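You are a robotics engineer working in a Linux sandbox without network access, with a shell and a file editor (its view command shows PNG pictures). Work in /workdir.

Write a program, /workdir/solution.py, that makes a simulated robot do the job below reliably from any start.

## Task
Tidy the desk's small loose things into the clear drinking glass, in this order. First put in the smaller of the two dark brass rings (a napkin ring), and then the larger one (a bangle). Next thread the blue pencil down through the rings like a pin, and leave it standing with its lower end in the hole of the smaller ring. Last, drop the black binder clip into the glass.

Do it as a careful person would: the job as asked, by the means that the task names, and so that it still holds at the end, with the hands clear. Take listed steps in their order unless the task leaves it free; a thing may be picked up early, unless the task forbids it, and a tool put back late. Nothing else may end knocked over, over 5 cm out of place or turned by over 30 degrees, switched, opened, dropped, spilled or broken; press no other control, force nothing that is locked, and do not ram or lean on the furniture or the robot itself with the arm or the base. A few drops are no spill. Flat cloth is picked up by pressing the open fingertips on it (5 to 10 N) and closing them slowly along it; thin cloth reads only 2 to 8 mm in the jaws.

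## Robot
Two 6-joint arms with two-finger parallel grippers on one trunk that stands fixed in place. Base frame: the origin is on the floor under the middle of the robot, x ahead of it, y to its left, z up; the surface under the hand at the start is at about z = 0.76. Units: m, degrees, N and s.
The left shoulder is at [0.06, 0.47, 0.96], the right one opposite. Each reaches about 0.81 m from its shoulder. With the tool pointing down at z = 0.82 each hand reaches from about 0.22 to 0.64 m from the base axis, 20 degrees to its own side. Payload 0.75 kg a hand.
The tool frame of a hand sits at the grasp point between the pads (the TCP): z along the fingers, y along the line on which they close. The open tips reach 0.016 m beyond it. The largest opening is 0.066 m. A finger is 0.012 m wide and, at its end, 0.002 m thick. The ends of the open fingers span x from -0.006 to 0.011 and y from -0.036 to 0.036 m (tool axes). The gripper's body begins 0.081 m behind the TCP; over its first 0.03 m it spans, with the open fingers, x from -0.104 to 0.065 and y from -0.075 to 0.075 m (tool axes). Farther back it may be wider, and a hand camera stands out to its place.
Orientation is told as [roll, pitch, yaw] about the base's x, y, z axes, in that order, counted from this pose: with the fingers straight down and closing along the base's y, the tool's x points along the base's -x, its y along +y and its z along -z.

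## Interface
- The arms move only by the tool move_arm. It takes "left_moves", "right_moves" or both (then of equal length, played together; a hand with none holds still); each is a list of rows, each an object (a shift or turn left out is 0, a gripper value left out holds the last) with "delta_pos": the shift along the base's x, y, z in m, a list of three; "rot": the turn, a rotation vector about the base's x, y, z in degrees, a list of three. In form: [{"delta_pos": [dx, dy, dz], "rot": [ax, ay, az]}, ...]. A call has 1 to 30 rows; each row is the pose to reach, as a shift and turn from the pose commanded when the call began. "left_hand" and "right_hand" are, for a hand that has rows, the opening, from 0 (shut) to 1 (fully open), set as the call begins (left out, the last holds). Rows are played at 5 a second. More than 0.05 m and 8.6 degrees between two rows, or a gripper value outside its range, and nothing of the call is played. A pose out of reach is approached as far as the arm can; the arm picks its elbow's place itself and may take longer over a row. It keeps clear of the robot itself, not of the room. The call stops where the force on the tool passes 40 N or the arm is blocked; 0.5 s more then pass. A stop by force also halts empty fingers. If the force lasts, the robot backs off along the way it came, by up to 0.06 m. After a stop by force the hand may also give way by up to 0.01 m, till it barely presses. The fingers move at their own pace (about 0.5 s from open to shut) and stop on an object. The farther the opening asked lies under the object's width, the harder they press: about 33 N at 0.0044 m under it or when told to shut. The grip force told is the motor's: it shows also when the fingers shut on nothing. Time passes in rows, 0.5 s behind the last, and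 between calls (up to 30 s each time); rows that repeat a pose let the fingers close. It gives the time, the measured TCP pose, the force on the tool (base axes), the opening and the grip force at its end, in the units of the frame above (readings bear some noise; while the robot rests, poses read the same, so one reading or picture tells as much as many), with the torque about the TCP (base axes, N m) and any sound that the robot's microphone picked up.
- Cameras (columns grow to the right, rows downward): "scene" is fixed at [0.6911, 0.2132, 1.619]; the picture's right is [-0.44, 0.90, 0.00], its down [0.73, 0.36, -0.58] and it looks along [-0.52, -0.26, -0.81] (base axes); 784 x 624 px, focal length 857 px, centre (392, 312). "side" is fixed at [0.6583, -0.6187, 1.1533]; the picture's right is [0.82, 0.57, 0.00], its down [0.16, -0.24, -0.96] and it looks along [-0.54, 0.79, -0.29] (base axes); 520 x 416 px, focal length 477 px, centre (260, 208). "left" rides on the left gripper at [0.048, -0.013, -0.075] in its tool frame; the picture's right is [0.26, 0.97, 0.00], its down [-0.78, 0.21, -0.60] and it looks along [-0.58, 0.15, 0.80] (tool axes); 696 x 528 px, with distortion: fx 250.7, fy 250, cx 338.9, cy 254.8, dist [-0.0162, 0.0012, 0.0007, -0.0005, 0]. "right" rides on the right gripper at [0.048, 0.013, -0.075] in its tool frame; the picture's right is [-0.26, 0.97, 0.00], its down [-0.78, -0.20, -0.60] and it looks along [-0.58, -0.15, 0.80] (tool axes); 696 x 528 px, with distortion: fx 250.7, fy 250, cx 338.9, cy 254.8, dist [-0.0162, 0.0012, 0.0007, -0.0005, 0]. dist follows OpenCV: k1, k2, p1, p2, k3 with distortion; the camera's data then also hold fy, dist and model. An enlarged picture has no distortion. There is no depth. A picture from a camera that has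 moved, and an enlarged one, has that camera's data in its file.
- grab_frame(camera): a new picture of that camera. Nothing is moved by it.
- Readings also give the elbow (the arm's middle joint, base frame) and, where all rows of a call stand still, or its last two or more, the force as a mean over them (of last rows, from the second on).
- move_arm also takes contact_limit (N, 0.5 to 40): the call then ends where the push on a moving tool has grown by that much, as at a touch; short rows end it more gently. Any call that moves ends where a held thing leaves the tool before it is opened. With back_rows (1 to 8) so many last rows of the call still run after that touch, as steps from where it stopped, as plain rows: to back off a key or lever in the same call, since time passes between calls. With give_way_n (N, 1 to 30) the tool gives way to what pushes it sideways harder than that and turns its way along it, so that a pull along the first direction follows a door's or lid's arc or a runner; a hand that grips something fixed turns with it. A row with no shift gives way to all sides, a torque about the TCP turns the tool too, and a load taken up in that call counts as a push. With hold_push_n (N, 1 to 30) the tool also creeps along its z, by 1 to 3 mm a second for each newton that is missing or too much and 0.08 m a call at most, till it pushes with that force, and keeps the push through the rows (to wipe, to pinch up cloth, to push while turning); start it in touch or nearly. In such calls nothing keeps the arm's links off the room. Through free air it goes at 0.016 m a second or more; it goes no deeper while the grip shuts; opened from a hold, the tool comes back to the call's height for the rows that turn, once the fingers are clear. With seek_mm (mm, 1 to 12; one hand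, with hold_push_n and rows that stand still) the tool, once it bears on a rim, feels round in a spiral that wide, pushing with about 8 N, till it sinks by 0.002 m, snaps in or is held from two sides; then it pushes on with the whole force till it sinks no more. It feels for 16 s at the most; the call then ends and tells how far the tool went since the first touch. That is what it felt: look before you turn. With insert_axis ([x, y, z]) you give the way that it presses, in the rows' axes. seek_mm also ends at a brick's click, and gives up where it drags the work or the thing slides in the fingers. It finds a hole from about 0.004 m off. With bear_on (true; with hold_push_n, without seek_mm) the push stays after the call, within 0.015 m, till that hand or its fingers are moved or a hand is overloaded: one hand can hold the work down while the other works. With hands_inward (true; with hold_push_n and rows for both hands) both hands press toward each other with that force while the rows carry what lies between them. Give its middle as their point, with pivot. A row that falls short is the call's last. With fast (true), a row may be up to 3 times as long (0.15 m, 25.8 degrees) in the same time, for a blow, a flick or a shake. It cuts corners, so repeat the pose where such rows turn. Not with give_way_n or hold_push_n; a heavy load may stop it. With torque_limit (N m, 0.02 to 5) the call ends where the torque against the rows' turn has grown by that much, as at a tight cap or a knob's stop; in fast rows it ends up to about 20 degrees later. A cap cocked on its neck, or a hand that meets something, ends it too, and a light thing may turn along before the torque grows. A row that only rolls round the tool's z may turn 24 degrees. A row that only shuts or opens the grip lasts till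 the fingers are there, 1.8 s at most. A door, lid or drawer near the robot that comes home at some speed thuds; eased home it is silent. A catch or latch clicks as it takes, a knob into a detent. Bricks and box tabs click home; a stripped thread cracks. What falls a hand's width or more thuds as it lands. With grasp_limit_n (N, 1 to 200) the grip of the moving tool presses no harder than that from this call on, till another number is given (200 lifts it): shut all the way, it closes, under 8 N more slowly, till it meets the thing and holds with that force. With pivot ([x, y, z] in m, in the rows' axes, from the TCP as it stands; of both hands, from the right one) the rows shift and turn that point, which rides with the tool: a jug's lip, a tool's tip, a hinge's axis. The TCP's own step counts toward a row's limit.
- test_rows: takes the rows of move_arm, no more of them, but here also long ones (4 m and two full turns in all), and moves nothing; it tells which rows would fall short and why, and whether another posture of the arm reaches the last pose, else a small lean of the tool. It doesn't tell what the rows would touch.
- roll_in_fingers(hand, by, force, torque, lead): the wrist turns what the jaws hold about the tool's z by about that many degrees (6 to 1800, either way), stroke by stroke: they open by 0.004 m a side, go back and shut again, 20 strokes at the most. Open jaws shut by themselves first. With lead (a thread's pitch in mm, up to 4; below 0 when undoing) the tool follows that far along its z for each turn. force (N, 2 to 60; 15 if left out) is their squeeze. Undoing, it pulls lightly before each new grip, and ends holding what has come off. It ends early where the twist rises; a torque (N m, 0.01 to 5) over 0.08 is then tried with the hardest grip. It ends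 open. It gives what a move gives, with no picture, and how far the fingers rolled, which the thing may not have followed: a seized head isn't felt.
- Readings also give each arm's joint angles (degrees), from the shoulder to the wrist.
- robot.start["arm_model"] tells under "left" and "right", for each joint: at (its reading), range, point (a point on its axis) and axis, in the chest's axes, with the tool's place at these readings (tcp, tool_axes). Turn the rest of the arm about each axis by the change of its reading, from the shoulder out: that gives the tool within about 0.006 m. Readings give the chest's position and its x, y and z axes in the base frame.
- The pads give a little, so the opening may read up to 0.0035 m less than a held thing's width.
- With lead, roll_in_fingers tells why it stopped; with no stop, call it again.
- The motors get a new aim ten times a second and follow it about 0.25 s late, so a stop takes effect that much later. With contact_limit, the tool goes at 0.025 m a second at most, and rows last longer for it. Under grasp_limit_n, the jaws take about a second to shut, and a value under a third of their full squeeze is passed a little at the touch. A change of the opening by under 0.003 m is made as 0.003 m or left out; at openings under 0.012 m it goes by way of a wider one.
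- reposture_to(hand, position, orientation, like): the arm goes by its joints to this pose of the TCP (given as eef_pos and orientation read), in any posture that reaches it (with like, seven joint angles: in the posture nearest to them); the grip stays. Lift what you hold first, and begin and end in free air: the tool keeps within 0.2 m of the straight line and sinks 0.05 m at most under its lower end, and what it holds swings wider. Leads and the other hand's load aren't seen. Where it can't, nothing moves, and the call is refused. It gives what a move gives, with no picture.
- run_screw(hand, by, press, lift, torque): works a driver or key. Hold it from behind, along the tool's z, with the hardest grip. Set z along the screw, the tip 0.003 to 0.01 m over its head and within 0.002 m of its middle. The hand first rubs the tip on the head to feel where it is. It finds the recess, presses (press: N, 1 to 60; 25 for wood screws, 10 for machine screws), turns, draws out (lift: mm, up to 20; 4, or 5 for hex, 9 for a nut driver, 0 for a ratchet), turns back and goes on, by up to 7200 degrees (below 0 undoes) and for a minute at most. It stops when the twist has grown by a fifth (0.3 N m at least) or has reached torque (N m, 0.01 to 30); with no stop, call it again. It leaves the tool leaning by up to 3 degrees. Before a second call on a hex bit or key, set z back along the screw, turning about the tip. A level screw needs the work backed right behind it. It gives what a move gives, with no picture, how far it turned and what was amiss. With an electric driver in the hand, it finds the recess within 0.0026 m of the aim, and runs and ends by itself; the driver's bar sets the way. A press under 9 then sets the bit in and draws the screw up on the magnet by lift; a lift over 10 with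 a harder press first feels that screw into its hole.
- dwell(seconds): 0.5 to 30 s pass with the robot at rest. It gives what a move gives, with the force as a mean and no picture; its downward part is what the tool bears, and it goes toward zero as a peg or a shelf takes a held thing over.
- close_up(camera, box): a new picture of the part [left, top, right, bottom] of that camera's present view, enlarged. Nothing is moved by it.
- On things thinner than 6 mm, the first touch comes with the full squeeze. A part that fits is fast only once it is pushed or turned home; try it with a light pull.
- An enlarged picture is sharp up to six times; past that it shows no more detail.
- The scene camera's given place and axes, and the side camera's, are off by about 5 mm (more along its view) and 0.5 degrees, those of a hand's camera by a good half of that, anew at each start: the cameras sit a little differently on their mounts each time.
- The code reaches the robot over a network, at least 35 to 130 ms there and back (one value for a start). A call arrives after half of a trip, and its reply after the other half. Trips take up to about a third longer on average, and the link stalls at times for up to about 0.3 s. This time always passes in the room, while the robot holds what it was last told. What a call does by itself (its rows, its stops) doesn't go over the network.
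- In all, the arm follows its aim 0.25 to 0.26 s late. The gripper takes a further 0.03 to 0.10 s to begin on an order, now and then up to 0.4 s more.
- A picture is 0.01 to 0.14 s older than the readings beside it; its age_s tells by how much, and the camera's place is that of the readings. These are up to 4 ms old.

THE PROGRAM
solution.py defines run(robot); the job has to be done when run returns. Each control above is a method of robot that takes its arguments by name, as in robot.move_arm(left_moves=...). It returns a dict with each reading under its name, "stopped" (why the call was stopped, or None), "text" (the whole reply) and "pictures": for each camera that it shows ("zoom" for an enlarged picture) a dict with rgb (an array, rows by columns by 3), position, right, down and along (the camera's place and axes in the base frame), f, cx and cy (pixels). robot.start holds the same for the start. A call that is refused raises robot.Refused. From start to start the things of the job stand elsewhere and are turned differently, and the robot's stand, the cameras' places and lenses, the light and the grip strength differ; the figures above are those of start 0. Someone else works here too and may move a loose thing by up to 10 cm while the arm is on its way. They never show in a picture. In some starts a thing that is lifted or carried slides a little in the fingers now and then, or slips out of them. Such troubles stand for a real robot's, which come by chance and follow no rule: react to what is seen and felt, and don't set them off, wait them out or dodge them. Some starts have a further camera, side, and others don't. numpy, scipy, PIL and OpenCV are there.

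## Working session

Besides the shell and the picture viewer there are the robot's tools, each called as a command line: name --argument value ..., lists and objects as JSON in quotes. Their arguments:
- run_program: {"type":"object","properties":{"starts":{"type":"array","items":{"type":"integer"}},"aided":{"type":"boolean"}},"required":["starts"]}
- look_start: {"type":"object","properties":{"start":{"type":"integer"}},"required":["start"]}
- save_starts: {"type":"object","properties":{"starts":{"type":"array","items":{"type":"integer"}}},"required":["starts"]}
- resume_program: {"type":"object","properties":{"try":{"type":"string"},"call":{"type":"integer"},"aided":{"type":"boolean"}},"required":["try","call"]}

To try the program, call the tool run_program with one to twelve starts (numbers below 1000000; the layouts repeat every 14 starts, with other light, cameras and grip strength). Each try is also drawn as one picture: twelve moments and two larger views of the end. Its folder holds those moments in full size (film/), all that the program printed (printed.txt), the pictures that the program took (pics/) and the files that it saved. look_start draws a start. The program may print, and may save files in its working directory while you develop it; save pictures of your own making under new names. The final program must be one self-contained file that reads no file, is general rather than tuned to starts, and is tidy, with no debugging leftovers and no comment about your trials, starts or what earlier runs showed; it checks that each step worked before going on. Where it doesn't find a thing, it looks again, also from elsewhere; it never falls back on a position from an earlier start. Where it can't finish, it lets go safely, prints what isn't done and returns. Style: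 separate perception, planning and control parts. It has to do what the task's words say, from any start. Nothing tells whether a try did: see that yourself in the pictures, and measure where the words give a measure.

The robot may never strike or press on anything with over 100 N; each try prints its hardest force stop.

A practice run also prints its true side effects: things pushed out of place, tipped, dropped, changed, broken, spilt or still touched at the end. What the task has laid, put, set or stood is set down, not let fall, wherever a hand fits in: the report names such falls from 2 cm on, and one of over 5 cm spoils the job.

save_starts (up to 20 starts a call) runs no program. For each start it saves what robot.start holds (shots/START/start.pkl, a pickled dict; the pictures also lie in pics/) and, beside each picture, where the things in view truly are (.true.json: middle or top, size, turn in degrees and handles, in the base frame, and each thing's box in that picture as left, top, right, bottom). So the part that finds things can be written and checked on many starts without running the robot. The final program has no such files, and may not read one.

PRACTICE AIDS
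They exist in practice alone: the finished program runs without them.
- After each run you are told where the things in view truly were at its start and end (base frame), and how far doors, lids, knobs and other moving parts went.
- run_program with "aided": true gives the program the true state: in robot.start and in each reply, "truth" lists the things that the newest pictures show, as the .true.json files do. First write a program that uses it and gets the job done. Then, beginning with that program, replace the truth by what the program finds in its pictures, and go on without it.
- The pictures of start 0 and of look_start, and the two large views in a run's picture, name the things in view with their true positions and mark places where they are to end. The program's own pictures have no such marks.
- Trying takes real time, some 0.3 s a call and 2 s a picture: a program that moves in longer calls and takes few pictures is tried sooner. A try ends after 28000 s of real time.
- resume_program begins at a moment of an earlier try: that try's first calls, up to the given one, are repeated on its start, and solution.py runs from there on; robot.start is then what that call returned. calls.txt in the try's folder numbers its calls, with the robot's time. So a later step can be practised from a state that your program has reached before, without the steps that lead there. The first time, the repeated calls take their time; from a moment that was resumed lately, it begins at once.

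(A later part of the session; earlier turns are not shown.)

```bash
cd /workdir; cat src/27_watch.py; sed -n 1,400p src/20_things.py
```

```text
class Watch:
    """Keeps the room's things up to date from new pictures."""

    def __init__(self, eyes, room):
        self.eyes, self.room = eyes, room

    def glance(self, camera="scene", held=None):
        """Follow whatever has moved on the desk, as far as a camera shows it; a kind that is held isn't sought."""
        view = self.eyes.look(camera)
        self.glass_moved(view)
        for kind in [kind for kind in SURE if kind not in self.room.inside | {GLASS, held}]:
            known = self.room.things.get(kind)
            thing = known and spot(view, kind, known.middle(), (0.025, 0.025)) or spot(view, kind)
            if not thing or known and known.apart(thing) < 0.012:
                continue
            if not (self.behind_glass(view, thing) or self.room.mistakes(thing)):
                self.room.things[kind] = thing

    def glass_moved(self, view=None):
        """Follow the glass if the scene camera, or a given view, shows it elsewhere; tells whether that is far."""
        view, known = view or self.eyes.look("scene"), self.room.things[GLASS]
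        glass = spot(view, GLASS, known.point, (0.025, 0.025)) or spot(view, GLASS, demand=1.15)
        return glass is not None and known.apart(glass) > 0.006 and self.room.follow_glass(glass) > 0.03

    def behind_glass(self, view, thing):
        """Whether a thing that seems to lie on the desk may be in the glass instead."""
        centres = thing.spine()[0]
        rays = np.linspace(centres, [on_plane(view, centre, RIM_Z) for centre in centres], 10)
        return (self.room.from_glass(rays).min(axis=0) < 0).mean() > 0.25

    def thing(self, side, kind):
        """The thing that a hand is over, from that hand's camera; or None."""
        known = self.room.things[kind]
        view = self.eyes.look(side)
        thing = spot(view, kind, known.middle(), (0.03, 0.03), 0.5, known.way)
        if thing is None:
            thing = spot(view, kind, known.middle(), (0.13, 0.13))
            return None if thing is None or self.room.mistakes(thing) else thing
        return thing

    def glass(self, side, load, higher):
        """The glass, from the camera of a hand over it, to which it may seem higher than it is; or None.

        A weak match will do where no other is found.
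        """
        view = self.eyes.look(side)
        if load:
            hide_thing(view, load)
        search = partial(spot, view.moved(-higher * UP), GLASS, self.room.things[GLASS].point)
        glass = search((0.025, 0.025), 0.4) or search((0.13, 0.13)) or search((0.025, 0.025), 0.4, demand=0.85)
        return glass and replace(glass, point=glass.point + higher * UP)

    def aligned(self, camera, kinds, top):
        """A list of one enlarged view of the glass and some height over it; it is empty if the glass isn't seen.

        The view is brought into agreement with the glass and with some kinds of ring in it.
        """
        glass, reach = self.room.things[GLASS], 0.02 if camera == "scene" else 0.035
        rings = [self.room.things[kind] for kind in kinds if kind in self.room.inside]
        box = glass.point + np.vstack([circle(0.04 + reach, 8) + height * UP for height in (-0.08, top)])
        view, match = align(self.eyes.look(camera, box), glass, rings, reach)
        return [view] if match > (0.36, 0.3, 0.27)[len(rings)] else []

    def in_glass(self, views, kind):
        """Note how some views show a thing in the glass or on its mouth, if they do."""
        rim = self.room.things[GLASS].point
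        floor = rim + (FLOOR_Z - REST_Z[GLASS]) * UP
        if kind == RING:
            sideways = np.arange(-2, 3) * 0.004
            thing = fit_ring(views, Thing(kind, floor + TUBE * UP), (sideways, sideways, [0, 0.008, 0.016]),
                             np.arange(-60, 61, 20))
        elif kind == BANGLE:
            thing = fit_ring(views, Thing(kind, rim), ([0], [0], np.arange(-0.03, 0.011, 0.004)), np.arange(-80, 81, 10))
        elif kind == PENCIL:
            thing = fit_standing_pencil(views, floor)
        else:
            thing = fit_dark_lump(views, kind, floor)
        if thing.score > IN_GLASS[kind] and norm((thing.point - rim)[:2]) < RADIUS[GLASS]:
            self.room.things[kind] = thing
            self.room.inside.add(kind)


# ======================================================================================
# Perception: the things
# ======================================================================================


def soft(x, scale):
    """Squash values into -1 to 1, so that no one spot decides a match."""
    return x / np.sqrt(x * x + scale * scale)


def share(values, seen, least=0.5):
    """The mean of the values that were seen; it shrinks where less than a share of them was."""
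    return (values * seen).sum(-1) / np.maximum(seen.sum(-1), least * seen.shape[-1])


def across(patch, points, tangents, offsets):
    """Places in a patch at some distances to the side of a curve in space, as the camera sees it."""
    sideways = unit(np.cross(tangents, points - patch.view.position))
    cells = patch.cell(points)
    per_metre = (patch.cell(points + 0.002 * sideways) - cells) / 0.002
    return cells + np.reshape(offsets, (-1,) + (1,) * cells.ndim) * per_metre


def hoop(centres, frames, radius, count):
    """Points and tangents of circles."""
    spokes = circle(1.0, count)
    flipped = np.swapaxes(frames, -1, -2)
    return centres[:, None] + radius * spokes @ flipped, np.cross(UP, spokes) @ flipped


def line_strength(patch, images, cells):
    """How much the middle of three rows of places stands out as a thin line, light or dark, and greyer."""
    light, redness = (lookup(image, cells) for image in images)
    bright = np.minimum(light[1] - light[0], light[1] - light[2])
    dark = np.minimum(light[0] - light[1], light[2] - light[1])
    grey = np.minimum(redness[0], redness[2]) - redness[1]
    strength = np.maximum(np.maximum(bright, dark), 0) + np.maximum(grey, 0)
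    return strength / (strength + 0.08), lookup(patch.seen, cells).min(axis=0) > 0.99


def sight_frame(view, point):
    """Axes whose third runs along the line of sight to a point."""
    ray = unit(point - view.position)
    first = unit(np.cross(view.axes[:, 1], ray))
    return np.column_stack([first, np.cross(ray, first), ray])


def ring_match(patch, brass, kind, least, centres, frames):
    """How well brass rings at these places and in these planes fit a patch, up to 1."""
    cells = across(patch, *hoop(centres, frames, RADIUS[kind], 36), [-0.0078, -0.0035, 0.0035, 0.0078])
    values, seen = lookup(brass, cells), lookup(patch.seen, cells) > 0.99
    steps = soft(np.concatenate([values[1] - values[0], values[2] - values[3]], axis=-1), 0.15)
    return share(steps, np.concatenate([seen[0] & seen[1], seen[2] & seen[3]], axis=-1), least)


def rim_match(patch, images, least, centres, frames):
    """How well the glass's rim at these places and in these planes fits a patch, up to 1."""
    width = max(0.0028, 2.2 * patch.view.grain(patch.centre))
    cells = across(patch, *hoop(centres, frames, RADIUS[GLASS], 72), [-width, 0, width])
    return share(*line_strength(patch, images, cells), least)


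def round_match(patch, kind, least):
    """The function that tells how well a ring or the rim, given by centres and frames, fits a patch."""
    if kind == GLASS:
        return partial(rim_match, patch, [patch.blur(image, 0.0006) for image in (patch.light, patch.redness)], least)
    return partial(ring_match, patch, patch.blur(patch.brass, 0.001), kind, least)


def fit_round(view, kind, guess, least):
    """Refine a level ring or the glass's rim; its size in the picture tells how far off it is."""
    patch = Patch(view, guess, RADIUS[kind] + 0.03, np.clip(0.8 * view.grain(guess), 0.0004, 0.001))
    match = round_match(patch, kind, least)
    sight = sight_frame(view, guess)
    deep = 0.025 * norm(guess - view.position)

    def score(rows):
        return match(guess + rows @ sight.T, np.eye(3)) - 0.002 * (rows[:, 2] / deep) ** 2

    best, value = climb(score, np.zeros((1, 3)), [0.0012, 0.0012, deep], ((3, 3, 4), 2, 2))
    return Thing(kind, guess + sight @ best, UP, value)


def kernel_grid(patch, half):
    steps = np.arange(-int(half / patch.step), int(half / patch.step) + 1) * patch.step
    return np.meshgrid(steps, steps)


def ring_spots(patch, kind):
    """How much each place of a patch looks like the middle of a brass ring."""
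    x, y = kernel_grid(patch, RADIUS[kind] + 0.016)
    off = np.hypot(x, y) - RADIUS[kind]
    brass = soft(patch.blur(patch.brass, 0.0012) - np.median(patch.brass[patch.seen > 0]) - 0.08, 0.1) / 2
    means = []
    for zone in (abs(off) < 0.004, (off < -0.008) & (off > -0.016), (off > 0.008) & (off < 0.014)):
        kernel = (zone / zone.sum()).astype(np.float32)
        cover = cv2.filter2D(patch.seen, -1, kernel, borderType=cv2.BORDER_CONSTANT)
        means.append(cv2.filter2D(brass * patch.seen, -1, kernel) / np.maximum(cover, 0.4))
    return means[0] - np.maximum(means[1], means[2])


def rim_spots(patch):
    """How much the edges round each place of a patch run along a circle as wide as the glass's rim."""
    tensor = 0
    for image in (patch.light, patch.redness):
        image = patch.blur(image, 0.001)
        xx, xy, yy = (cv2.Sobel(image, -1, *order) * (0.001 / patch.step) ** 2 for order in ((2, 0), (1, 1), (0, 2)))
        tensor = tensor + np.stack([xx * xx - yy * yy, 2 * xy * (xx + yy), xx * xx + yy * yy + 2 * xy * xy], axis=-1)
    tensor = tensor * cv2.erode(patch.seen, np.ones((7, 7)))[..., None]
    x, y = kernel_grid(patch, RADIUS[GLASS] + 0.006)
    band = np.exp(-0.5 * ((np.hypot(x, y) - RADIUS[GLASS]) / 0.0016) ** 2)
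    twice = 2 * np.arctan2(y, x)
    return sum(cv2.filter2D(tensor[..., i] / (tensor[..., 2] + 0.003), -1, band * wave(twice) / band.sum(),
                            borderType=cv2.BORDER_CONSTANT) for i, wave in enumerate((np.cos, np.sin)))


def blackness(patch):
    """How much each place of a patch is without colour and no lighter than the wood."""
    seen = patch.seen > 0
    wood = seen & (patch.redness >= np.percentile(patch.redness[seen], 60))
    redness, brass, light = (patch.blur(image, 0.001) for image in (patch.redness, patch.brass, patch.light))
    colour = np.hypot(redness / max(0.5 * np.median(redness[wood]), 0.12), brass / 0.15)
    return patch.seen / (1 + colour ** 4) * (0.5 - 0.5 * soft(light - np.median(light[wood]) - 0.25, 0.08))


def clip_spots(patch):
    """How much each place of a patch looks like a small black thing."""
    black = blackness(patch)
    return (patch.blur(black, 0.006) - patch.blur(black, 0.02)) * patch.seen


CLIP_BODY = np.array([[x, y, z] for y in (-0.016, 0.016)
                      for x, z in ((-0.0105, -0.006), (0.011, -0.006), (-0.006, 0.0095), (0.011, -0.002))])
CLIP_WIRE = np.array([[0.017, -0.005], [0.036, -0.0057], [0.040, -0.003], [0.040, 0.003], [0.036, 0.0057], [0.017, 0.005]])


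def clip_outline(ray):
    """Points and tangents round the clip's body as seen along a ray, and along its handles; all in its own axes."""
    flat = CLIP_BODY[:, :2] - CLIP_BODY[:, 2:] * ray[:2] / ray[2]
    hull = cv2.convexHull(flat.astype(np.float32))[:, 0]
    curves = []
    for corners, count, height in ((np.vstack([hull, hull[:1]]), 40, 0.0), (CLIP_WIRE, 24, -0.002)):
        run = np.r_[0, np.cumsum(np.linalg.norm(np.diff(corners, axis=0), axis=1))]
        marks = np.linspace(0, run[-1], count + 1)
        path = np.column_stack([np.interp(marks, run, corners[:, 0]), np.interp(marks, run, corners[:, 1]),
                                np.full(count + 1, height)])
        curves += [(path[1:] + path[:-1]) / 2, unit(np.diff(path, axis=0))]
    return curves


def fit_clip(view, guess):
    """Fit the outline of the clip's body and the wire of its handles about a place on the desk."""
    patch = Patch(view, guess, 0.065, np.clip(0.8 * view.grain(guess), 0.0004, 0.001))
    fine = [patch.blur(image, 0.0005) for image in (patch.light, patch.redness)]
    light, redness = (patch.blur(image, 0.0009) for image in (patch.light, patch.redness))
    black = blackness(patch)
    width = max(0.002, 2 * view.grain(guess))

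    def score(rows):
        scores = np.zeros(len(rows))
        for yaw in np.unique(rows[:, 2]):
            chosen, frame = rows[:, 2] == yaw, axis_turn(2, yaw)
            centres = (guess + rows[chosen] * [1, 1, 0])[:, None]
            body, body_way, wire, wire_way = (c @ frame.T for c in clip_outline((guess - view.position) @ frame))
            cells = across(patch, centres + body, body_way, [0.0018, -0.0018, 0.004, -0.005])
            bright, red, dark = (lookup(image, cells) for image in (light, redness, black))
            seen = lookup(patch.seen, cells).min(axis=0) > 0.99
            edge = share(soft(red[1] - red[0] + 0.5 * np.clip(bright[1] - bright[0], -0.1, 0.15), 0.1), seen, 0.8)
            solid = share(dark[2] - dark[3], seen, 0.8)
            line = share(*line_strength(patch, fine, across(patch, centres + wire, wire_way, [-width, 0, width])), 0.7)
            scores[chosen] = np.cbrt(np.maximum(edge, 0) * np.maximum(solid, 0) * line)
        return scores

    rough = grid(np.arange(-4, 5) * 0.0017, np.arange(-4, 5) * 0.0017, np.arange(0, 360, 7.5))
    best, value = climb(score, rough, [0.0008, 0.0008, 3.0], (2, 2))
    return Thing(CLIP, guess + best * [1, 1, 0], heading(best[2]), value)


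def blueness(patch):
    """How much bluer than grey, and than what lies round it, each place of a patch is."""
    redness = patch.blur(patch.redness, 0.001)
    size = int(0.016 / patch.step) | 1
    around = cv2.morphologyEx(redness, cv2.MORPH_CLOSE, np.ones((size, size)))
    return (np.minimum(around, 0) - redness) * patch.seen


def blue_line(patch, blue, slants):
    """The straight line through the most blue of a patch, at one of some slants to its columns: a point and a way."""
    rows, columns = np.nonzero(blue > max(0.12, 0.35 * blue.max()))
    if len(rows) * patch.step ** 2 < 0.00008:
        return None
    cells = np.column_stack([columns, rows]).astype(float)
    normals = heading(slants)[:, :2]
    offsets = np.round(cells[::len(cells) // 1500 + 1] @ normals.T * patch.step / 0.002).astype(int)
    votes = np.stack([np.bincount(column - offsets.min(), minlength=np.ptp(offsets) + 1) for column in offsets.T])
    votes = ndimage.uniform_filter1d(votes.astype(float), 3, axis=1)
    angle, offset = np.unravel_index(np.argmax(votes), votes.shape)
    normal = normals[angle]
    middle = normal * (offset + offsets.min()) * 0.002 / patch.step
    for _ in range(3):
        near = cells[abs((cells - middle) @ normal) * patch.step < 0.006]
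        middle = near.mean(axis=0)
        way, normal = np.linalg.svd(near - middle, full_matrices=False)[2]
    return patch.point(middle), patch.axes[:, :2] @ way


def pencil_match(patch, blue, tips, way):
    """How well pencils with these tips fit: a wooden point, the blue shaft, and nothing blue beyond."""
    first, last = PENCIL_BLUE
    total = 0
    zones = ((first - 0.009, first - 0.001, 0.5), (first + 0.001, first + 0.009, 1), (first + 0.01, last - 0.01, 2),
             (last - 0.009, last - 0.001, 1), (last + 0.001, last + 0.012, 0.5))
    for index, (near, far, weight) in enumerate(zones):
        points = tips[:, None] - np.linspace(near, far, 40 if index == 2 else 8)[:, None] * way
        match = soft(patch.at(blue, points) - 0.1, 0.15) * (1 if 0 < index < 4 else -2)
        if index in (0, 4):
            wood = soft(patch.at(patch.brass + 0.5 * patch.redness, points) - 0.2, 0.15)
            match = match + wood * (1 if index == 0 else -1)
        total = total + weight * (match * (patch.at(patch.seen, points) > 0.99)).mean(axis=-1)
    return total / 6


def fit_pencil(patch, pointing=None):
    """The pencil that lies in the plane of a patch; if it is known to point roughly along its columns, that way."""
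    blue = blueness(patch)
    line = blue_line(patch, blue, np.arange(180.0) if pointing is None else np.arange(-45.0, 46))
    if line is None:
        return []
    middle, way = line
    found = []
    for way in (way, -way) if pointing is None else [way if way @ pointing > 0 else -way]:
        tips = middle + np.arange(0, PENCIL_LENGTH, 0.0005)[:, None] * way
        scores = pencil_match(patch, blue, tips, way)
        found.append(Thing(PENCIL, tips[np.argmax(scores)], way, float(scores.max())))
    return [max(found, key=lambda thing: thing.score)]


def find_things(view, kind, centre, half, least=0.75):
    """What in a view may be a thing of some kind, at rest on the desk within a box; best first."""
    centre = at_height(centre, REST_Z[kind])
    patch = Patch(view, centre, np.add(half, 0.1 if kind == PENCIL else 0.045), 0.001)
    if patch.seen.sum() < 1000:
        return []
    if kind == PENCIL:
        return fit_pencil(patch)
    spots = rim_spots(patch) if kind == GLASS else clip_spots(patch) if kind == CLIP else ring_spots(patch, kind)
    guesses = [p for p in patch.peaks(spots, 0.03, 40) if np.all(abs(p - centre)[:2] < half)][:6 if kind == CLIP else 3]
    found = [fit_clip(view, guess) if kind == CLIP else fit_round(view, kind, guess, least) for guess in guesses]
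    return sorted(found, key=lambda thing: -thing.score)


def facing_patch(view, point, half):
    """A patch that stands square to the line of sight."""
    return Patch(view, point, half, np.clip(0.8 * view.grain(point), 0.0005, 0.001), sight_frame(view, point))


def fit_ring(views, guess, shifts, tilts, least=0.6):
    """Fit a ring that needn't lie level to some views, starting from the best of some shifts and tilts."""
    matches = [round_match(facing_patch(view, guess.point, 0.075), guess.kind, least) for view in views]
    frame = guess.frame()

    def score(rows):
        return np.mean([match(guess.point + rows[:, :3], frame @ tipped(rows[:, 3:])) for match in matches], axis=0)

    rough = grid(*shifts, tilts, tilts)
    best, value = climb(score, rough, [0.002, 0.002, 0.002, 5, 5], (2, 2))
    way = (frame @ tipped(best[None, 3:]))[0, :, 2]
    return Thing(guess.kind, guess.point + best[:3], way * np.copysign(1, way[2]), value)


def align(view, glass, rings, reach):
    """Move a view so that it shows the glass and the rings in it where they are held to be; gives it and the match."""
    patch = facing_patch(view, glass.point - 0.03 * UP, 0.085 + reach)
    parts = [(thing, round_match(patch, thing.kind, 0.6)) for thing in (glass, *rings)]
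    deep = 0.025 * min(norm(glass.point - view.position), 0.3)

    def score(rows):
        centres, spins = glass.point + rows[:, :3] @ patch.axes.T, tipped(rows[:, 3:])
        matches = [match(centres + spins @ (thing.point - glass.point), spins @ thing.frame()) for thing, match in parts]
        return np.mean(matches, axis=0) - 0.003 * (rows[:, 2] / deep) ** 2 - 0.002 * (rows[:, 3:] ** 2).sum(axis=1)

    sideways = np.arange(-reach, reach, 0.002)
    rough = grid(sideways, sideways, deep * np.array([-3, 0, 3]), [0], [0])
    best, value = climb(score, rough, [0.0015, 0.0015, deep, 2, 2], (2, 2, 1))
    shift = patch.axes @ best[:3]
    return view.moved(-shift, tipped(best[None, 3:])[0].T, glass.point + shift), value


def fit_upright_pencil(views, guess, doubt):
    """Fit a pencil that points down to its lines in some views; the score counts the views that agree."""
    middle = guess.point - 0.08 * guess.way
    planes = []
    for view in views:
        facing = unit(np.cross(guess.way, middle - view.position))
        axes = np.column_stack([facing, guess.way, np.cross(facing, guess.way)])
        for seen in fit_pencil(Patch(view, middle, (0.03 + 4 * doubt, 0.13), 0.0008, axes), guess.way):
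            planes.append((view, seen, unit(np.cross(seen.point - view.position, seen.way))))
    frame = guess.frame()

    def pencil(x):
        return replace(guess, point=guess.point + x[:3], way=unit(frame @ [x[3], x[4], 1]))

    def errors(x):
        trial = pencil(x)
        ends = trial.point - np.array([[0.03], [0.12]]) * trial.way
        rows = []
        for view, seen, normal in planes:
            lengthwise = np.cross(normal, unit(seen.point - view.position)) @ (trial.point - view.position)
            rows.append(np.r_[(ends - view.position) @ normal / 0.001, lengthwise / 0.004 * (seen.score > 0.55)])
        return np.reshape(rows, (-1, 3))

    fit = least_squares(lambda x: np.r_[errors(x).ravel(), x / ([doubt] * 3 + [8 * doubt] * 2)], np.zeros(5),
                        x_scale=0.01, loss="soft_l1")
    return replace(pencil(fit.x), score=float((abs(errors(fit.x)[:, :2]) < 2.5).all(axis=1).sum()))


def fit_standing_pencil(views, floor):
    """Fit a pencil that stands on the glass's floor and leans through its mouth; a view along it does no harm.

    The score is the share of its blue shaft that the views show, taken together.
    """
    first, last = PENCIL_BLUE
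    marks = np.linspace(first, PENCIL_LENGTH, 36)
    signs, worst = np.where(marks < last, 1.0, -1.5), np.where(marks < RIM_Z - FLOOR_Z, -0.1, -1.0)
    mouth = floor + (RIM_Z - FLOOR_Z) * UP
    patches = [facing_patch(view, mouth, 0.16) for view in views]
    blues = [patch.blur(soft(blueness(patch) - 0.1, 0.15), 0.0015) for patch in patches]

    def pencil(rows):
        tips = floor + rows[..., :3]
        return tips, unit(tips - mouth - rows[..., [3, 4, 4]] * LEVEL)

    def score(rows):
        tips, ways = pencil(rows)
        total = -(rows[:, 2] / 0.03) ** 2
        for patch, blue in zip(patches, blues):
            cells = patch.cell(tips[:, None] - marks[:, None] * ways[:, None])
            lengths = np.linalg.norm(np.gradient(cells, axis=1), axis=-1) * patch.step
            total = total + (np.maximum(lookup(blue, cells), worst) * signs * lengths).sum(axis=1) / (last - first)
        return total

    steps = np.arange(-7, 8) * 0.0045
    rough = grid(steps, steps, [0], steps, steps)
    rough = rough[np.maximum(np.hypot(*rough[:, :2].T), np.hypot(*rough[:, 3:].T)) < 0.034]
    best, value = climb(score, rough, [0.002, 0.002, 0.003, 0.002, 0.002], (2, 2))
    return Thing(PENCIL, *pencil(best), value)


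def fit_dark_lump(views, kind, floor):
    """The place over the glass's floor that is blackest in all of some views; the glass's own sheen is lighter."""
    sideways = np.arange(-0.027, 0.028, 0.003)
    places = grid(sideways, sideways, np.arange(0.012, 0.1, 0.003))
    places = floor + places[np.hypot(places[:, 0], places[:, 1]) < 0.025]
    scores = []
    for view in views:
        patch = facing_patch(view, floor + 0.05 * UP, 0.08)
        red, seen = patch.blur(patch.light + patch.redness / 2, 0.001), patch.seen > 0
        wood = np.median(red[seen & (patch.redness >= np.percentile(patch.redness[seen], 60))])
        scores.append(patch.at(patch.blur(blackness(patch) * (0.5 + 0.5 * soft(wood - red - 0.15, 0.06)), 0.004), places))
    scores = np.prod(scores, axis=0) ** (1 / len(views))
    return Thing(kind, places[np.argmax(scores)], UP, float(scores.max()))
```

```bash
cd /workdir; cat src/00_base.py src/10_camera.py
```

```text
"""Put two brass rings, a pencil and a binder clip into a drinking glass.

The parts of this file: geometry, perception, planning, control, and the job itself.
Lengths are in metres and angles in degrees, in the robot's base frame.
"""
import copy
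from dataclasses import dataclass, field, replace
from functools import partial

import cv2
import numpy as np
from scipy import ndimage
from scipy.optimize import least_squares
from scipy.spatial import cKDTree
from scipy.spatial.transform import Rotation

# ======================================================================================
# Geometry
# ======================================================================================

UP = np.array([0.0, 0.0, 1.0])
LEVEL = np.array([1.0, 1.0, 0.0])
TOOL_DOWN = np.diag([-1.0, 1.0, -1.0])
DESK_Z = 0.76

FULL_GAP = 0.066
TIP = np.array([0.0025, 0.0, 0.016])

RING, BANGLE, PENCIL, CLIP, GLASS = "napkin ring", "bangle", "pencil", "binder clip", "glass"
RADIUS = {RING: 0.0196, BANGLE: 0.0294, GLASS: 0.0387}
TUBE = 0.006
RIM_Z = DESK_Z + 0.092
FLOOR_Z = DESK_Z + 0.012
PENCIL_LENGTH = 0.172
PENCIL_BLUE = (0.016, 0.150)
REST_Z = {RING: DESK_Z + TUBE, BANGLE: DESK_Z + TUBE, PENCIL: DESK_Z + 0.004, CLIP: DESK_Z + 0.006,
          GLASS: RIM_Z - 0.001}


def unit(v):
    v = np.asarray(v, float)
    return v / np.maximum(np.linalg.norm(v, axis=-1, keepdims=True), 1e-12)


def norm(v):
    return float(np.linalg.norm(v))


def turn(rotvec):
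    """The rotation matrix of a rotation vector."""
    return Rotation.from_rotvec(np.asarray(rotvec, float), degrees=True).as_matrix()


def turn_between(first, second):
    """The rotation vector that takes one orientation to another."""
    return Rotation.from_matrix(second @ first.T).as_rotvec(degrees=True)


def heading(azimuth):
    """The level unit vector of an azimuth."""
    a = np.radians(azimuth)
    return np.stack([np.cos(a), np.sin(a), np.zeros_like(a)], axis=-1)


def azimuth_of(v):
    return float(np.degrees(np.arctan2(v[1], v[0])))


def angle_between(a, b):
    return float(np.degrees(np.arccos(np.clip(unit(a) @ unit(b), -1, 1))))


def at_height(point, z):
    return point * LEVEL + np.multiply.outer(z, UP)


def aimed(axes, way, wanted):
    """Tool axes, turned as little as need be for a direction in them to lie along a direction in the room."""
    now = axes @ way
    angle = np.degrees(np.arccos(np.clip(now @ wanted, -1, 1)))
    return turn(unit(np.cross(now, wanted)) * angle[..., None]) @ axes


def axis_turn(axis, angle):
    """Rotation matrices about a base axis (0, 1 or 2), for one angle or an array of them."""
    a = np.radians(np.asarray(angle, float))
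    i, j = (axis + 1) % 3, (axis + 2) % 3
    m = np.zeros(a.shape + (3, 3))
    m[..., axis, axis] = 1
    m[..., i, i] = m[..., j, j] = np.cos(a)
    m[..., j, i] = np.sin(a)
    m[..., i, j] = -np.sin(a)
    return m


def tool_axes(yaw, pitch):
    """The tool's axes with its camera facing an azimuth, and its fingers raised that way from straight down."""
    return axis_turn(2, yaw) @ axis_turn(1, -np.asarray(pitch, float)) @ TOOL_DOWN


def finger_edge(back, gap, x_side, y_side, outer=True):
    """Points on one long edge of a finger, so far back from its tip, in tool axes."""
    wide = 0.005 + 0.26 * np.minimum(back, 0.07)
    thick = 0.0035 + (0.33 if x_side else 0.44) * np.minimum(back, 0.055) if outer else 0.06 * back
    return np.stack([TIP[0] + x_side * wide, y_side * (gap / 2 + thick), TIP[2] - back], axis=-1)


def circle(radius, count):
    return radius * heading(np.arange(count) * 360.0 / count)


def tipped(tilts):
    """The rotation matrices of level rotation vectors, which are given as rows of (x, y)."""
    return turn(np.column_stack([tilts, np.zeros(len(tilts))]))


@dataclass
class Thing:
    """Where a thing is.

    The point is the centre of a ring, of the glass's rim or of the clip's body, or the pencil's tip.
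    The way is a ring's axis, the way the pencil points, or the way the clip's handles point.
    """
    kind: str
    point: np.ndarray
    way: np.ndarray = field(default_factory=UP.copy)
    score: float = 0.0

    def placed(self, pos, axes):
        """A thing given in tool axes, in the room."""
        return replace(self, point=pos + axes @ self.point, way=axes @ self.way)

    def held(self, pos, axes):
        """A thing given in the room, in tool axes."""
        return replace(self, point=(self.point - pos) @ axes, way=self.way @ axes)

    def frame(self):
        """Axes whose third is the thing's way."""
        first = unit(np.cross([0.3, 0.95, 0.1], self.way))
        return np.column_stack([first, np.cross(self.way, first), self.way])

    def spine(self):
        """The centres of a chain of balls that fills the thing, and the balls' radius."""
        if self.kind == PENCIL:
            return self.point - np.linspace(0, PENCIL_LENGTH, 18)[:, None] * self.way, 0.005
        if self.kind == CLIP:
            return self.point + np.linspace(0, 0.032, 4)[:, None] * self.way, 0.015
        return self.point + circle(RADIUS[self.kind], 16) @ self.frame().T, TUBE

    def middle(self):
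        return self.point - (self.kind == PENCIL) * PENCIL_LENGTH / 2 * self.way

    def apart(self, other):
        """How far the parts of a thing on the desk lie from where they do in another sighting, at most."""
        return float(np.linalg.norm((self.spine()[0] - other.spine()[0])[:, :2], axis=1).max())

    def distance(self, points):
        """How far some points are from the thing's surface."""
        centres, radius = self.spine()
        along = (points - self.point) @ self.way
        out = np.linalg.norm(points - self.point - along[..., None] * self.way, axis=-1)
        if self.kind in RADIUS:
            return np.hypot(out - RADIUS[self.kind], along) - radius
        ends = (centres - self.point) @ self.way
        return np.hypot(out, along - np.clip(along, ends.min(), ends.max())) - radius


class Kinematics:
    """One arm: waist, shoulder, elbow, forearm roll, wrist pitch and wrist roll.

    The hand truly lies a little off its readings: turned by the skew, and shifted by the offset.
    """

    JOINTS = [0, 1, 3, 4, 5, 6]
    FLANGE = np.array([[0.0, 0.0, 1.0], [0.0, 1.0, 0.0], [-1.0, 0.0, 0.0]])

    def __init__(self, model, chest):
        points = np.array(model["point"])
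        shoulder, elbow, wrist = points[1], points[3], points[5]
        self.shoulder = shoulder + np.round(chest, 3)
        self.upper = norm(elbow - shoulder)
        self.fore = norm(wrist - elbow)
        self.hand = norm(np.array(model["tcp"]) - wrist)
        self.crank = angle_between(elbow - shoulder, UP) - model["at"][1]
        spin = np.sign(model["axis"][0][2])
        self.signs = np.array([spin, 1, 1, spin, 1, spin])
        self.limits = np.sort(np.array(model["range"])[self.JOINTS] * self.signs[:, None])
        self.skew, self.offset = np.eye(3), np.zeros(3)

    def from_reading(self, angles):
        return np.array(angles)[self.JOINTS] * self.signs

    def chain(self, q):
        """Elbow, wrist, TCP and tool axes for joint angles, as the robot reckons them."""
        q = np.asarray(q, float)
        waist = axis_turn(2, q[..., 0])
        elbow = self.shoulder + self.upper * (waist @ axis_turn(1, q[..., 1] + self.crank))[..., 2]
        fore = waist @ axis_turn(1, q[..., 1] + q[..., 2] - 90)
        wrist = elbow + self.fore * fore[..., 0]
        axes = fore @ axis_turn(0, q[..., 3]) @ axis_turn(1, q[..., 4]) @ axis_turn(0, q[..., 5]) @ self.FLANGE
        return elbow, wrist, wrist + self.hand * axes[..., 2], axes

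    def corrected(self, pos, axes):
        return pos + self.offset, self.skew @ axes

    def pose(self, q):
        return self.corrected(*self.chain(q)[2:])

    def to_wrist(self, pos, axes):
        return pos - self.offset - self.hand * axes[..., 2] @ self.skew - self.shoulder

    def stretch(self, pos, axes):
        """The wrist's distance from the shoulder, as a share of the most that it can be."""
        return np.linalg.norm(self.to_wrist(pos, axes), axis=-1) / (self.upper + self.fore)

    def within_reach(self, pos, axes):
        """The place nearest to a given one, at its height, that the arm reaches with ease."""
        w = self.to_wrist(pos, axes)
        most = np.sqrt(np.maximum((0.97 * (self.upper + self.fore)) ** 2 - w[..., 2] ** 2, 0.04))
        return pos - unit(w * LEVEL) * np.maximum(np.hypot(w[..., 0], w[..., 1]) - most, 0)[..., None]

    def joints(self, pos, axes):
        """Joint angles for a pose, with the elbow up and the wrist bent down; the arm is straight if out of reach."""
        w = self.to_wrist(pos, axes)
        d = np.clip(np.linalg.norm(w, axis=-1), 0.05, 0.9995 * (self.upper + self.fore))
        lift = np.degrees(np.arccos((self.upper ** 2 + d ** 2 - self.fore ** 2) / (2 * self.upper * d)))
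        inner = np.degrees(np.arccos((self.upper ** 2 + self.fore ** 2 - d ** 2) / (2 * self.upper * self.fore)))
        waist = np.degrees(np.arctan2(w[..., 1], w[..., 0]))
        shoulder = np.degrees(np.arctan2(np.hypot(w[..., 0], w[..., 1]), w[..., 2])) - lift - self.crank
        elbow = 180 - inner + self.crank
        fore = axis_turn(2, waist) @ axis_turn(1, shoulder + elbow - 90)
        m = np.swapaxes(fore, -1, -2) @ self.skew.T @ axes @ self.FLANGE.T
        wrist = np.degrees([np.arctan2(m[..., 1, 0], -m[..., 2, 0]), np.arccos(np.clip(m[..., 0, 0], -1, 1)),
                            np.arctan2(m[..., 0, 1], m[..., 0, 2])])
        return np.stack([waist, shoulder, elbow, *wrist], axis=-1)

    def jacobian(self, q):
        """Shift of the TCP and turn of the tool per degree of each joint."""
        pos, axes = self.pose(q)
        moved, turned = self.pose(q + 0.01 * np.eye(6))
        spins = Rotation.from_matrix(turned @ axes.T).as_rotvec(degrees=True)
        return (moved - pos).T / 0.01, spins.T / 0.01



# ======================================================================================
# Perception: pictures
# ======================================================================================


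def lookup(image, xy, outside=0.0):
    """The image's values at any array of (column, row) places."""
    flat = np.asarray(xy, np.float32).reshape(-1, 2)
    rows = np.resize(flat, (len(flat) // 4096 + 1, 4096, 2))
    values = cv2.remap(image, rows, None, cv2.INTER_LINEAR, borderValue=(outside,) * 4)
    return values.reshape(-1, *image.shape[2:])[:len(flat)].reshape(xy.shape[:-1] + image.shape[2:])


def blur(image, sigma):
    return cv2.GaussianBlur(image, (0, 0), sigma)


def grid(*axes):
    """All combinations of the values of some axes, one to a row."""
    return np.stack(np.meshgrid(*axes, indexing="ij"), axis=-1).reshape(-1, len(axes))


def best_row(score, rows):
    """The row of parameters that scores highest, and its score."""
    scores = np.concatenate([score(batch) for batch in np.array_split(rows, len(rows) // 4000 + 1)])
    return rows[np.argmax(scores)], float(scores.max())


def climb(score, starts, steps, reaches):
    """Maximise a score from the best of some rows of parameters, on grids that get finer."""
    best, value = best_row(score, starts)
    for level, reach in enumerate(reaches):
        offsets = grid(*[np.arange(-n, n + 1) for n in np.broadcast_to(reach, best.shape)])
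        best, value = best_row(score, best + offsets * steps / 2.5 ** level)
    return best, value


def white_balance(rgb):
    """Gains that make the picture's least red parts, which are the robot and paper, grey."""
    pixels = rgb[::4, ::4].reshape(-1, 3).astype(float)
    logs = np.log(pixels[(pixels.min(axis=1) > 20) & (pixels.max(axis=1) < 250)])
    order = np.argsort(logs[:, 0] - logs[:, 2])
    grey = np.median((logs - logs.mean(axis=1, keepdims=True))[order[len(order) // 20:len(order) // 3]], axis=0)
    return np.exp(-grey).astype(np.float32)


class View:
    """A picture, the camera that took it, and which of its pixels show the room."""

    def __init__(self, picture, gains):
        self.rgb = picture["rgb"] * gains
        self.position = np.array(picture["position"], float)
        self.axes = np.column_stack([picture["right"], picture["down"], picture["along"]])
        self.focal = np.array([picture["f"], picture.get("fy", picture["f"])])
        self.middle = np.array([picture["cx"], picture["cy"]])
        self.lens = picture.get("dist", np.zeros(4))[:4]
        self.clear = np.ones(self.rgb.shape[:2], np.float32)

    def moved(self, shift=0.0, spin=np.eye(3), pivot=0.0):
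        """The same picture, held to be taken from a corrected place."""
        other = copy.copy(self)
        other.position = pivot + spin @ (self.position - pivot) + shift
        other.axes = spin @ self.axes
        other.clear = self.clear.copy()
        return other

    def project(self, points):
        local = (points - self.position) @ self.axes
        depth = np.maximum(local[..., 2], 0.3 * np.linalg.norm(local, axis=-1))
        x, y = local[..., 0] / depth, local[..., 1] / depth
        k1, k2, p1, p2 = self.lens
        r2 = x * x + y * y
        swell = 1 + k1 * r2 + k2 * r2 * r2
        return self.middle + self.focal * np.stack([x * swell + 2 * p1 * x * y + p2 * (r2 + 2 * x * x),
                                                    y * swell + 2 * p2 * x * y + p1 * (r2 + 2 * y * y)], axis=-1)

    def shows(self, points):
        return lookup(self.clear, self.project(points)) > 0.99

    def hide(self, points):
        """Mark what lies behind the convex hull of some points as not seen."""
        cv2.fillConvexPoly(self.clear, cv2.convexHull(self.project(points).astype(np.int32)), 0)

    def grain(self, point):
        """The size of a pixel at a point."""
        return norm(point - self.position) / self.focal[0]


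class Patch:
    """A view laid out on a plane at a fixed scale, with the colour measures that tell the things from wood."""

    def __init__(self, view, centre, half, step, axes=np.eye(3)):
        self.view, self.centre, self.step, self.axes = view, np.asarray(centre, float), step, axes
        self.middle = np.round(np.broadcast_to(half, 2) / step).astype(int)
        cells = np.stack(np.meshgrid(*[np.arange(2 * n + 1) for n in self.middle]), axis=-1)
        pixels = view.project(self.point(cells))
        self.seen = (lookup(view.clear, pixels) > 0.99).astype(np.float32)
        red, green, blue = np.moveaxis(np.log(lookup(view.rgb, pixels) + 4), -1, 0)
        self.light = (red + green + blue) / 3
        self.redness = red - blue
        self.brass = (green - blue) - 0.55 * (red - green)

    def point(self, cells):
        """The points of the plane at (column, row) places."""
        return self.centre + (self.step * (np.asarray(cells) - self.middle)) @ self.axes[:, :2].T

    def cell(self, points):
        """The (column, row) places at which the camera sees any points."""
        eye = (self.view.position - self.centre) @ self.axes
        rays = (points - self.view.position) @ self.axes
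        return (eye[:2] - rays[..., :2] * eye[2] / rays[..., 2:]) / self.step + self.middle

    def at(self, image, points):
        return lookup(image, self.cell(points))

    def blur(self, image, sigma):
        return blur(image * self.seen, sigma / self.step) / (blur(self.seen, sigma / self.step) + 1e-4)

    def peaks(self, image, apart, count):
        """The points at which an image is highest, best first."""
        size = int(apart / self.step) | 1
        rows, columns = np.nonzero((image >= cv2.dilate(image, np.ones((size, size)))) & (image > 0.02))
        best = np.argsort(-image[rows, columns])[:count]
        return self.point(np.column_stack([columns[best], rows[best]]))


def hide_fingers(view, pos, axes, gap):
    """Mark the parts of a hand's picture that its own gripper fills."""
    for side in (-1, 1):
        for back in ([-0.0015, 0.03], [0.03, 0.047], [0.047, 0.085]):
            edges = [finger_edge(np.array(back), gap + wider, x, side, outer) + [0.001 * x, 0, 0]
                     for x in (-1, 0, 1) for outer, wider in ((True, 0.002), (False, -0.003))]
            view.hide(pos + np.vstack(edges) @ axes.T)
    view.hide(pos + grid([-0.06], np.linspace(-0.15, 0.15, 7), [-0.047, -0.09]) @ axes.T)


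def hide_thing(view, thing):
    """Mark the parts of a picture that a thing fills."""
    centres, radius = thing.spine()
    for centre in centres:
        view.hide(centre + (radius + 0.003) * circle(1.0, 10) @ view.axes.T)


def finger_outline(gap):
    """Points on the fingertips' outline as a hand's camera sees it, and points just beyond each of them."""
    points, beyond = [], []
    for side in (-1, 1):
        near = finger_edge(np.array([0.0, 0.025]), gap, 1, side)
        far = finger_edge(np.array([0.0, 0.03]), gap, -1, side, outer=False)
        for first, last in (near, far, (finger_edge(0.0, gap, 1, side, outer=False), far[0])):
            run = np.linspace(first, last, 12)[1:-1]
            points.append(run)
            beyond.append(run + 0.01 * (last - first))
    return np.vstack(points), np.vstack(beyond)


def fit_mount(shots):
    """Where a hand's camera sits beside its given place, in tool axes, from the fingertips in its pictures."""
    edges = 0
    for shot in shots:
        logs = np.log(blur(shot.view.rgb, 1.0) + 4)
        dx, dy = cv2.Sobel(logs, -1, 1, 0), cv2.Sobel(logs, -1, 0, 1)
        tensor = np.stack([(dx * dx).sum(-1), 2 * (dx * dy).sum(-1), (dy * dy).sum(-1)], axis=-1)
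        edges = edges + tensor / (tensor[..., :1] + tensor[..., 2:] + 0.02) ** 0.8
    view, axes = shots[-1].view, shots[-1].axes
    points, beyond = (shots[-1].pos + p @ axes.T for p in finger_outline(shots[-1].gap))
    along = unit(view.project(beyond) - view.project(points))
    across = np.stack([along[:, 1] ** 2, -along[:, 0] * along[:, 1], along[:, 0] ** 2], axis=-1)

    def score(shifts):
        pixels = view.project(points - (shifts @ axes.T)[:, None])
        return (lookup(edges, pixels) * across).sum(-1).mean(-1)

    return climb(score, np.zeros((1, 3)), [0.001, 0.001, 0.001], (11, 2, 2))[0]
```

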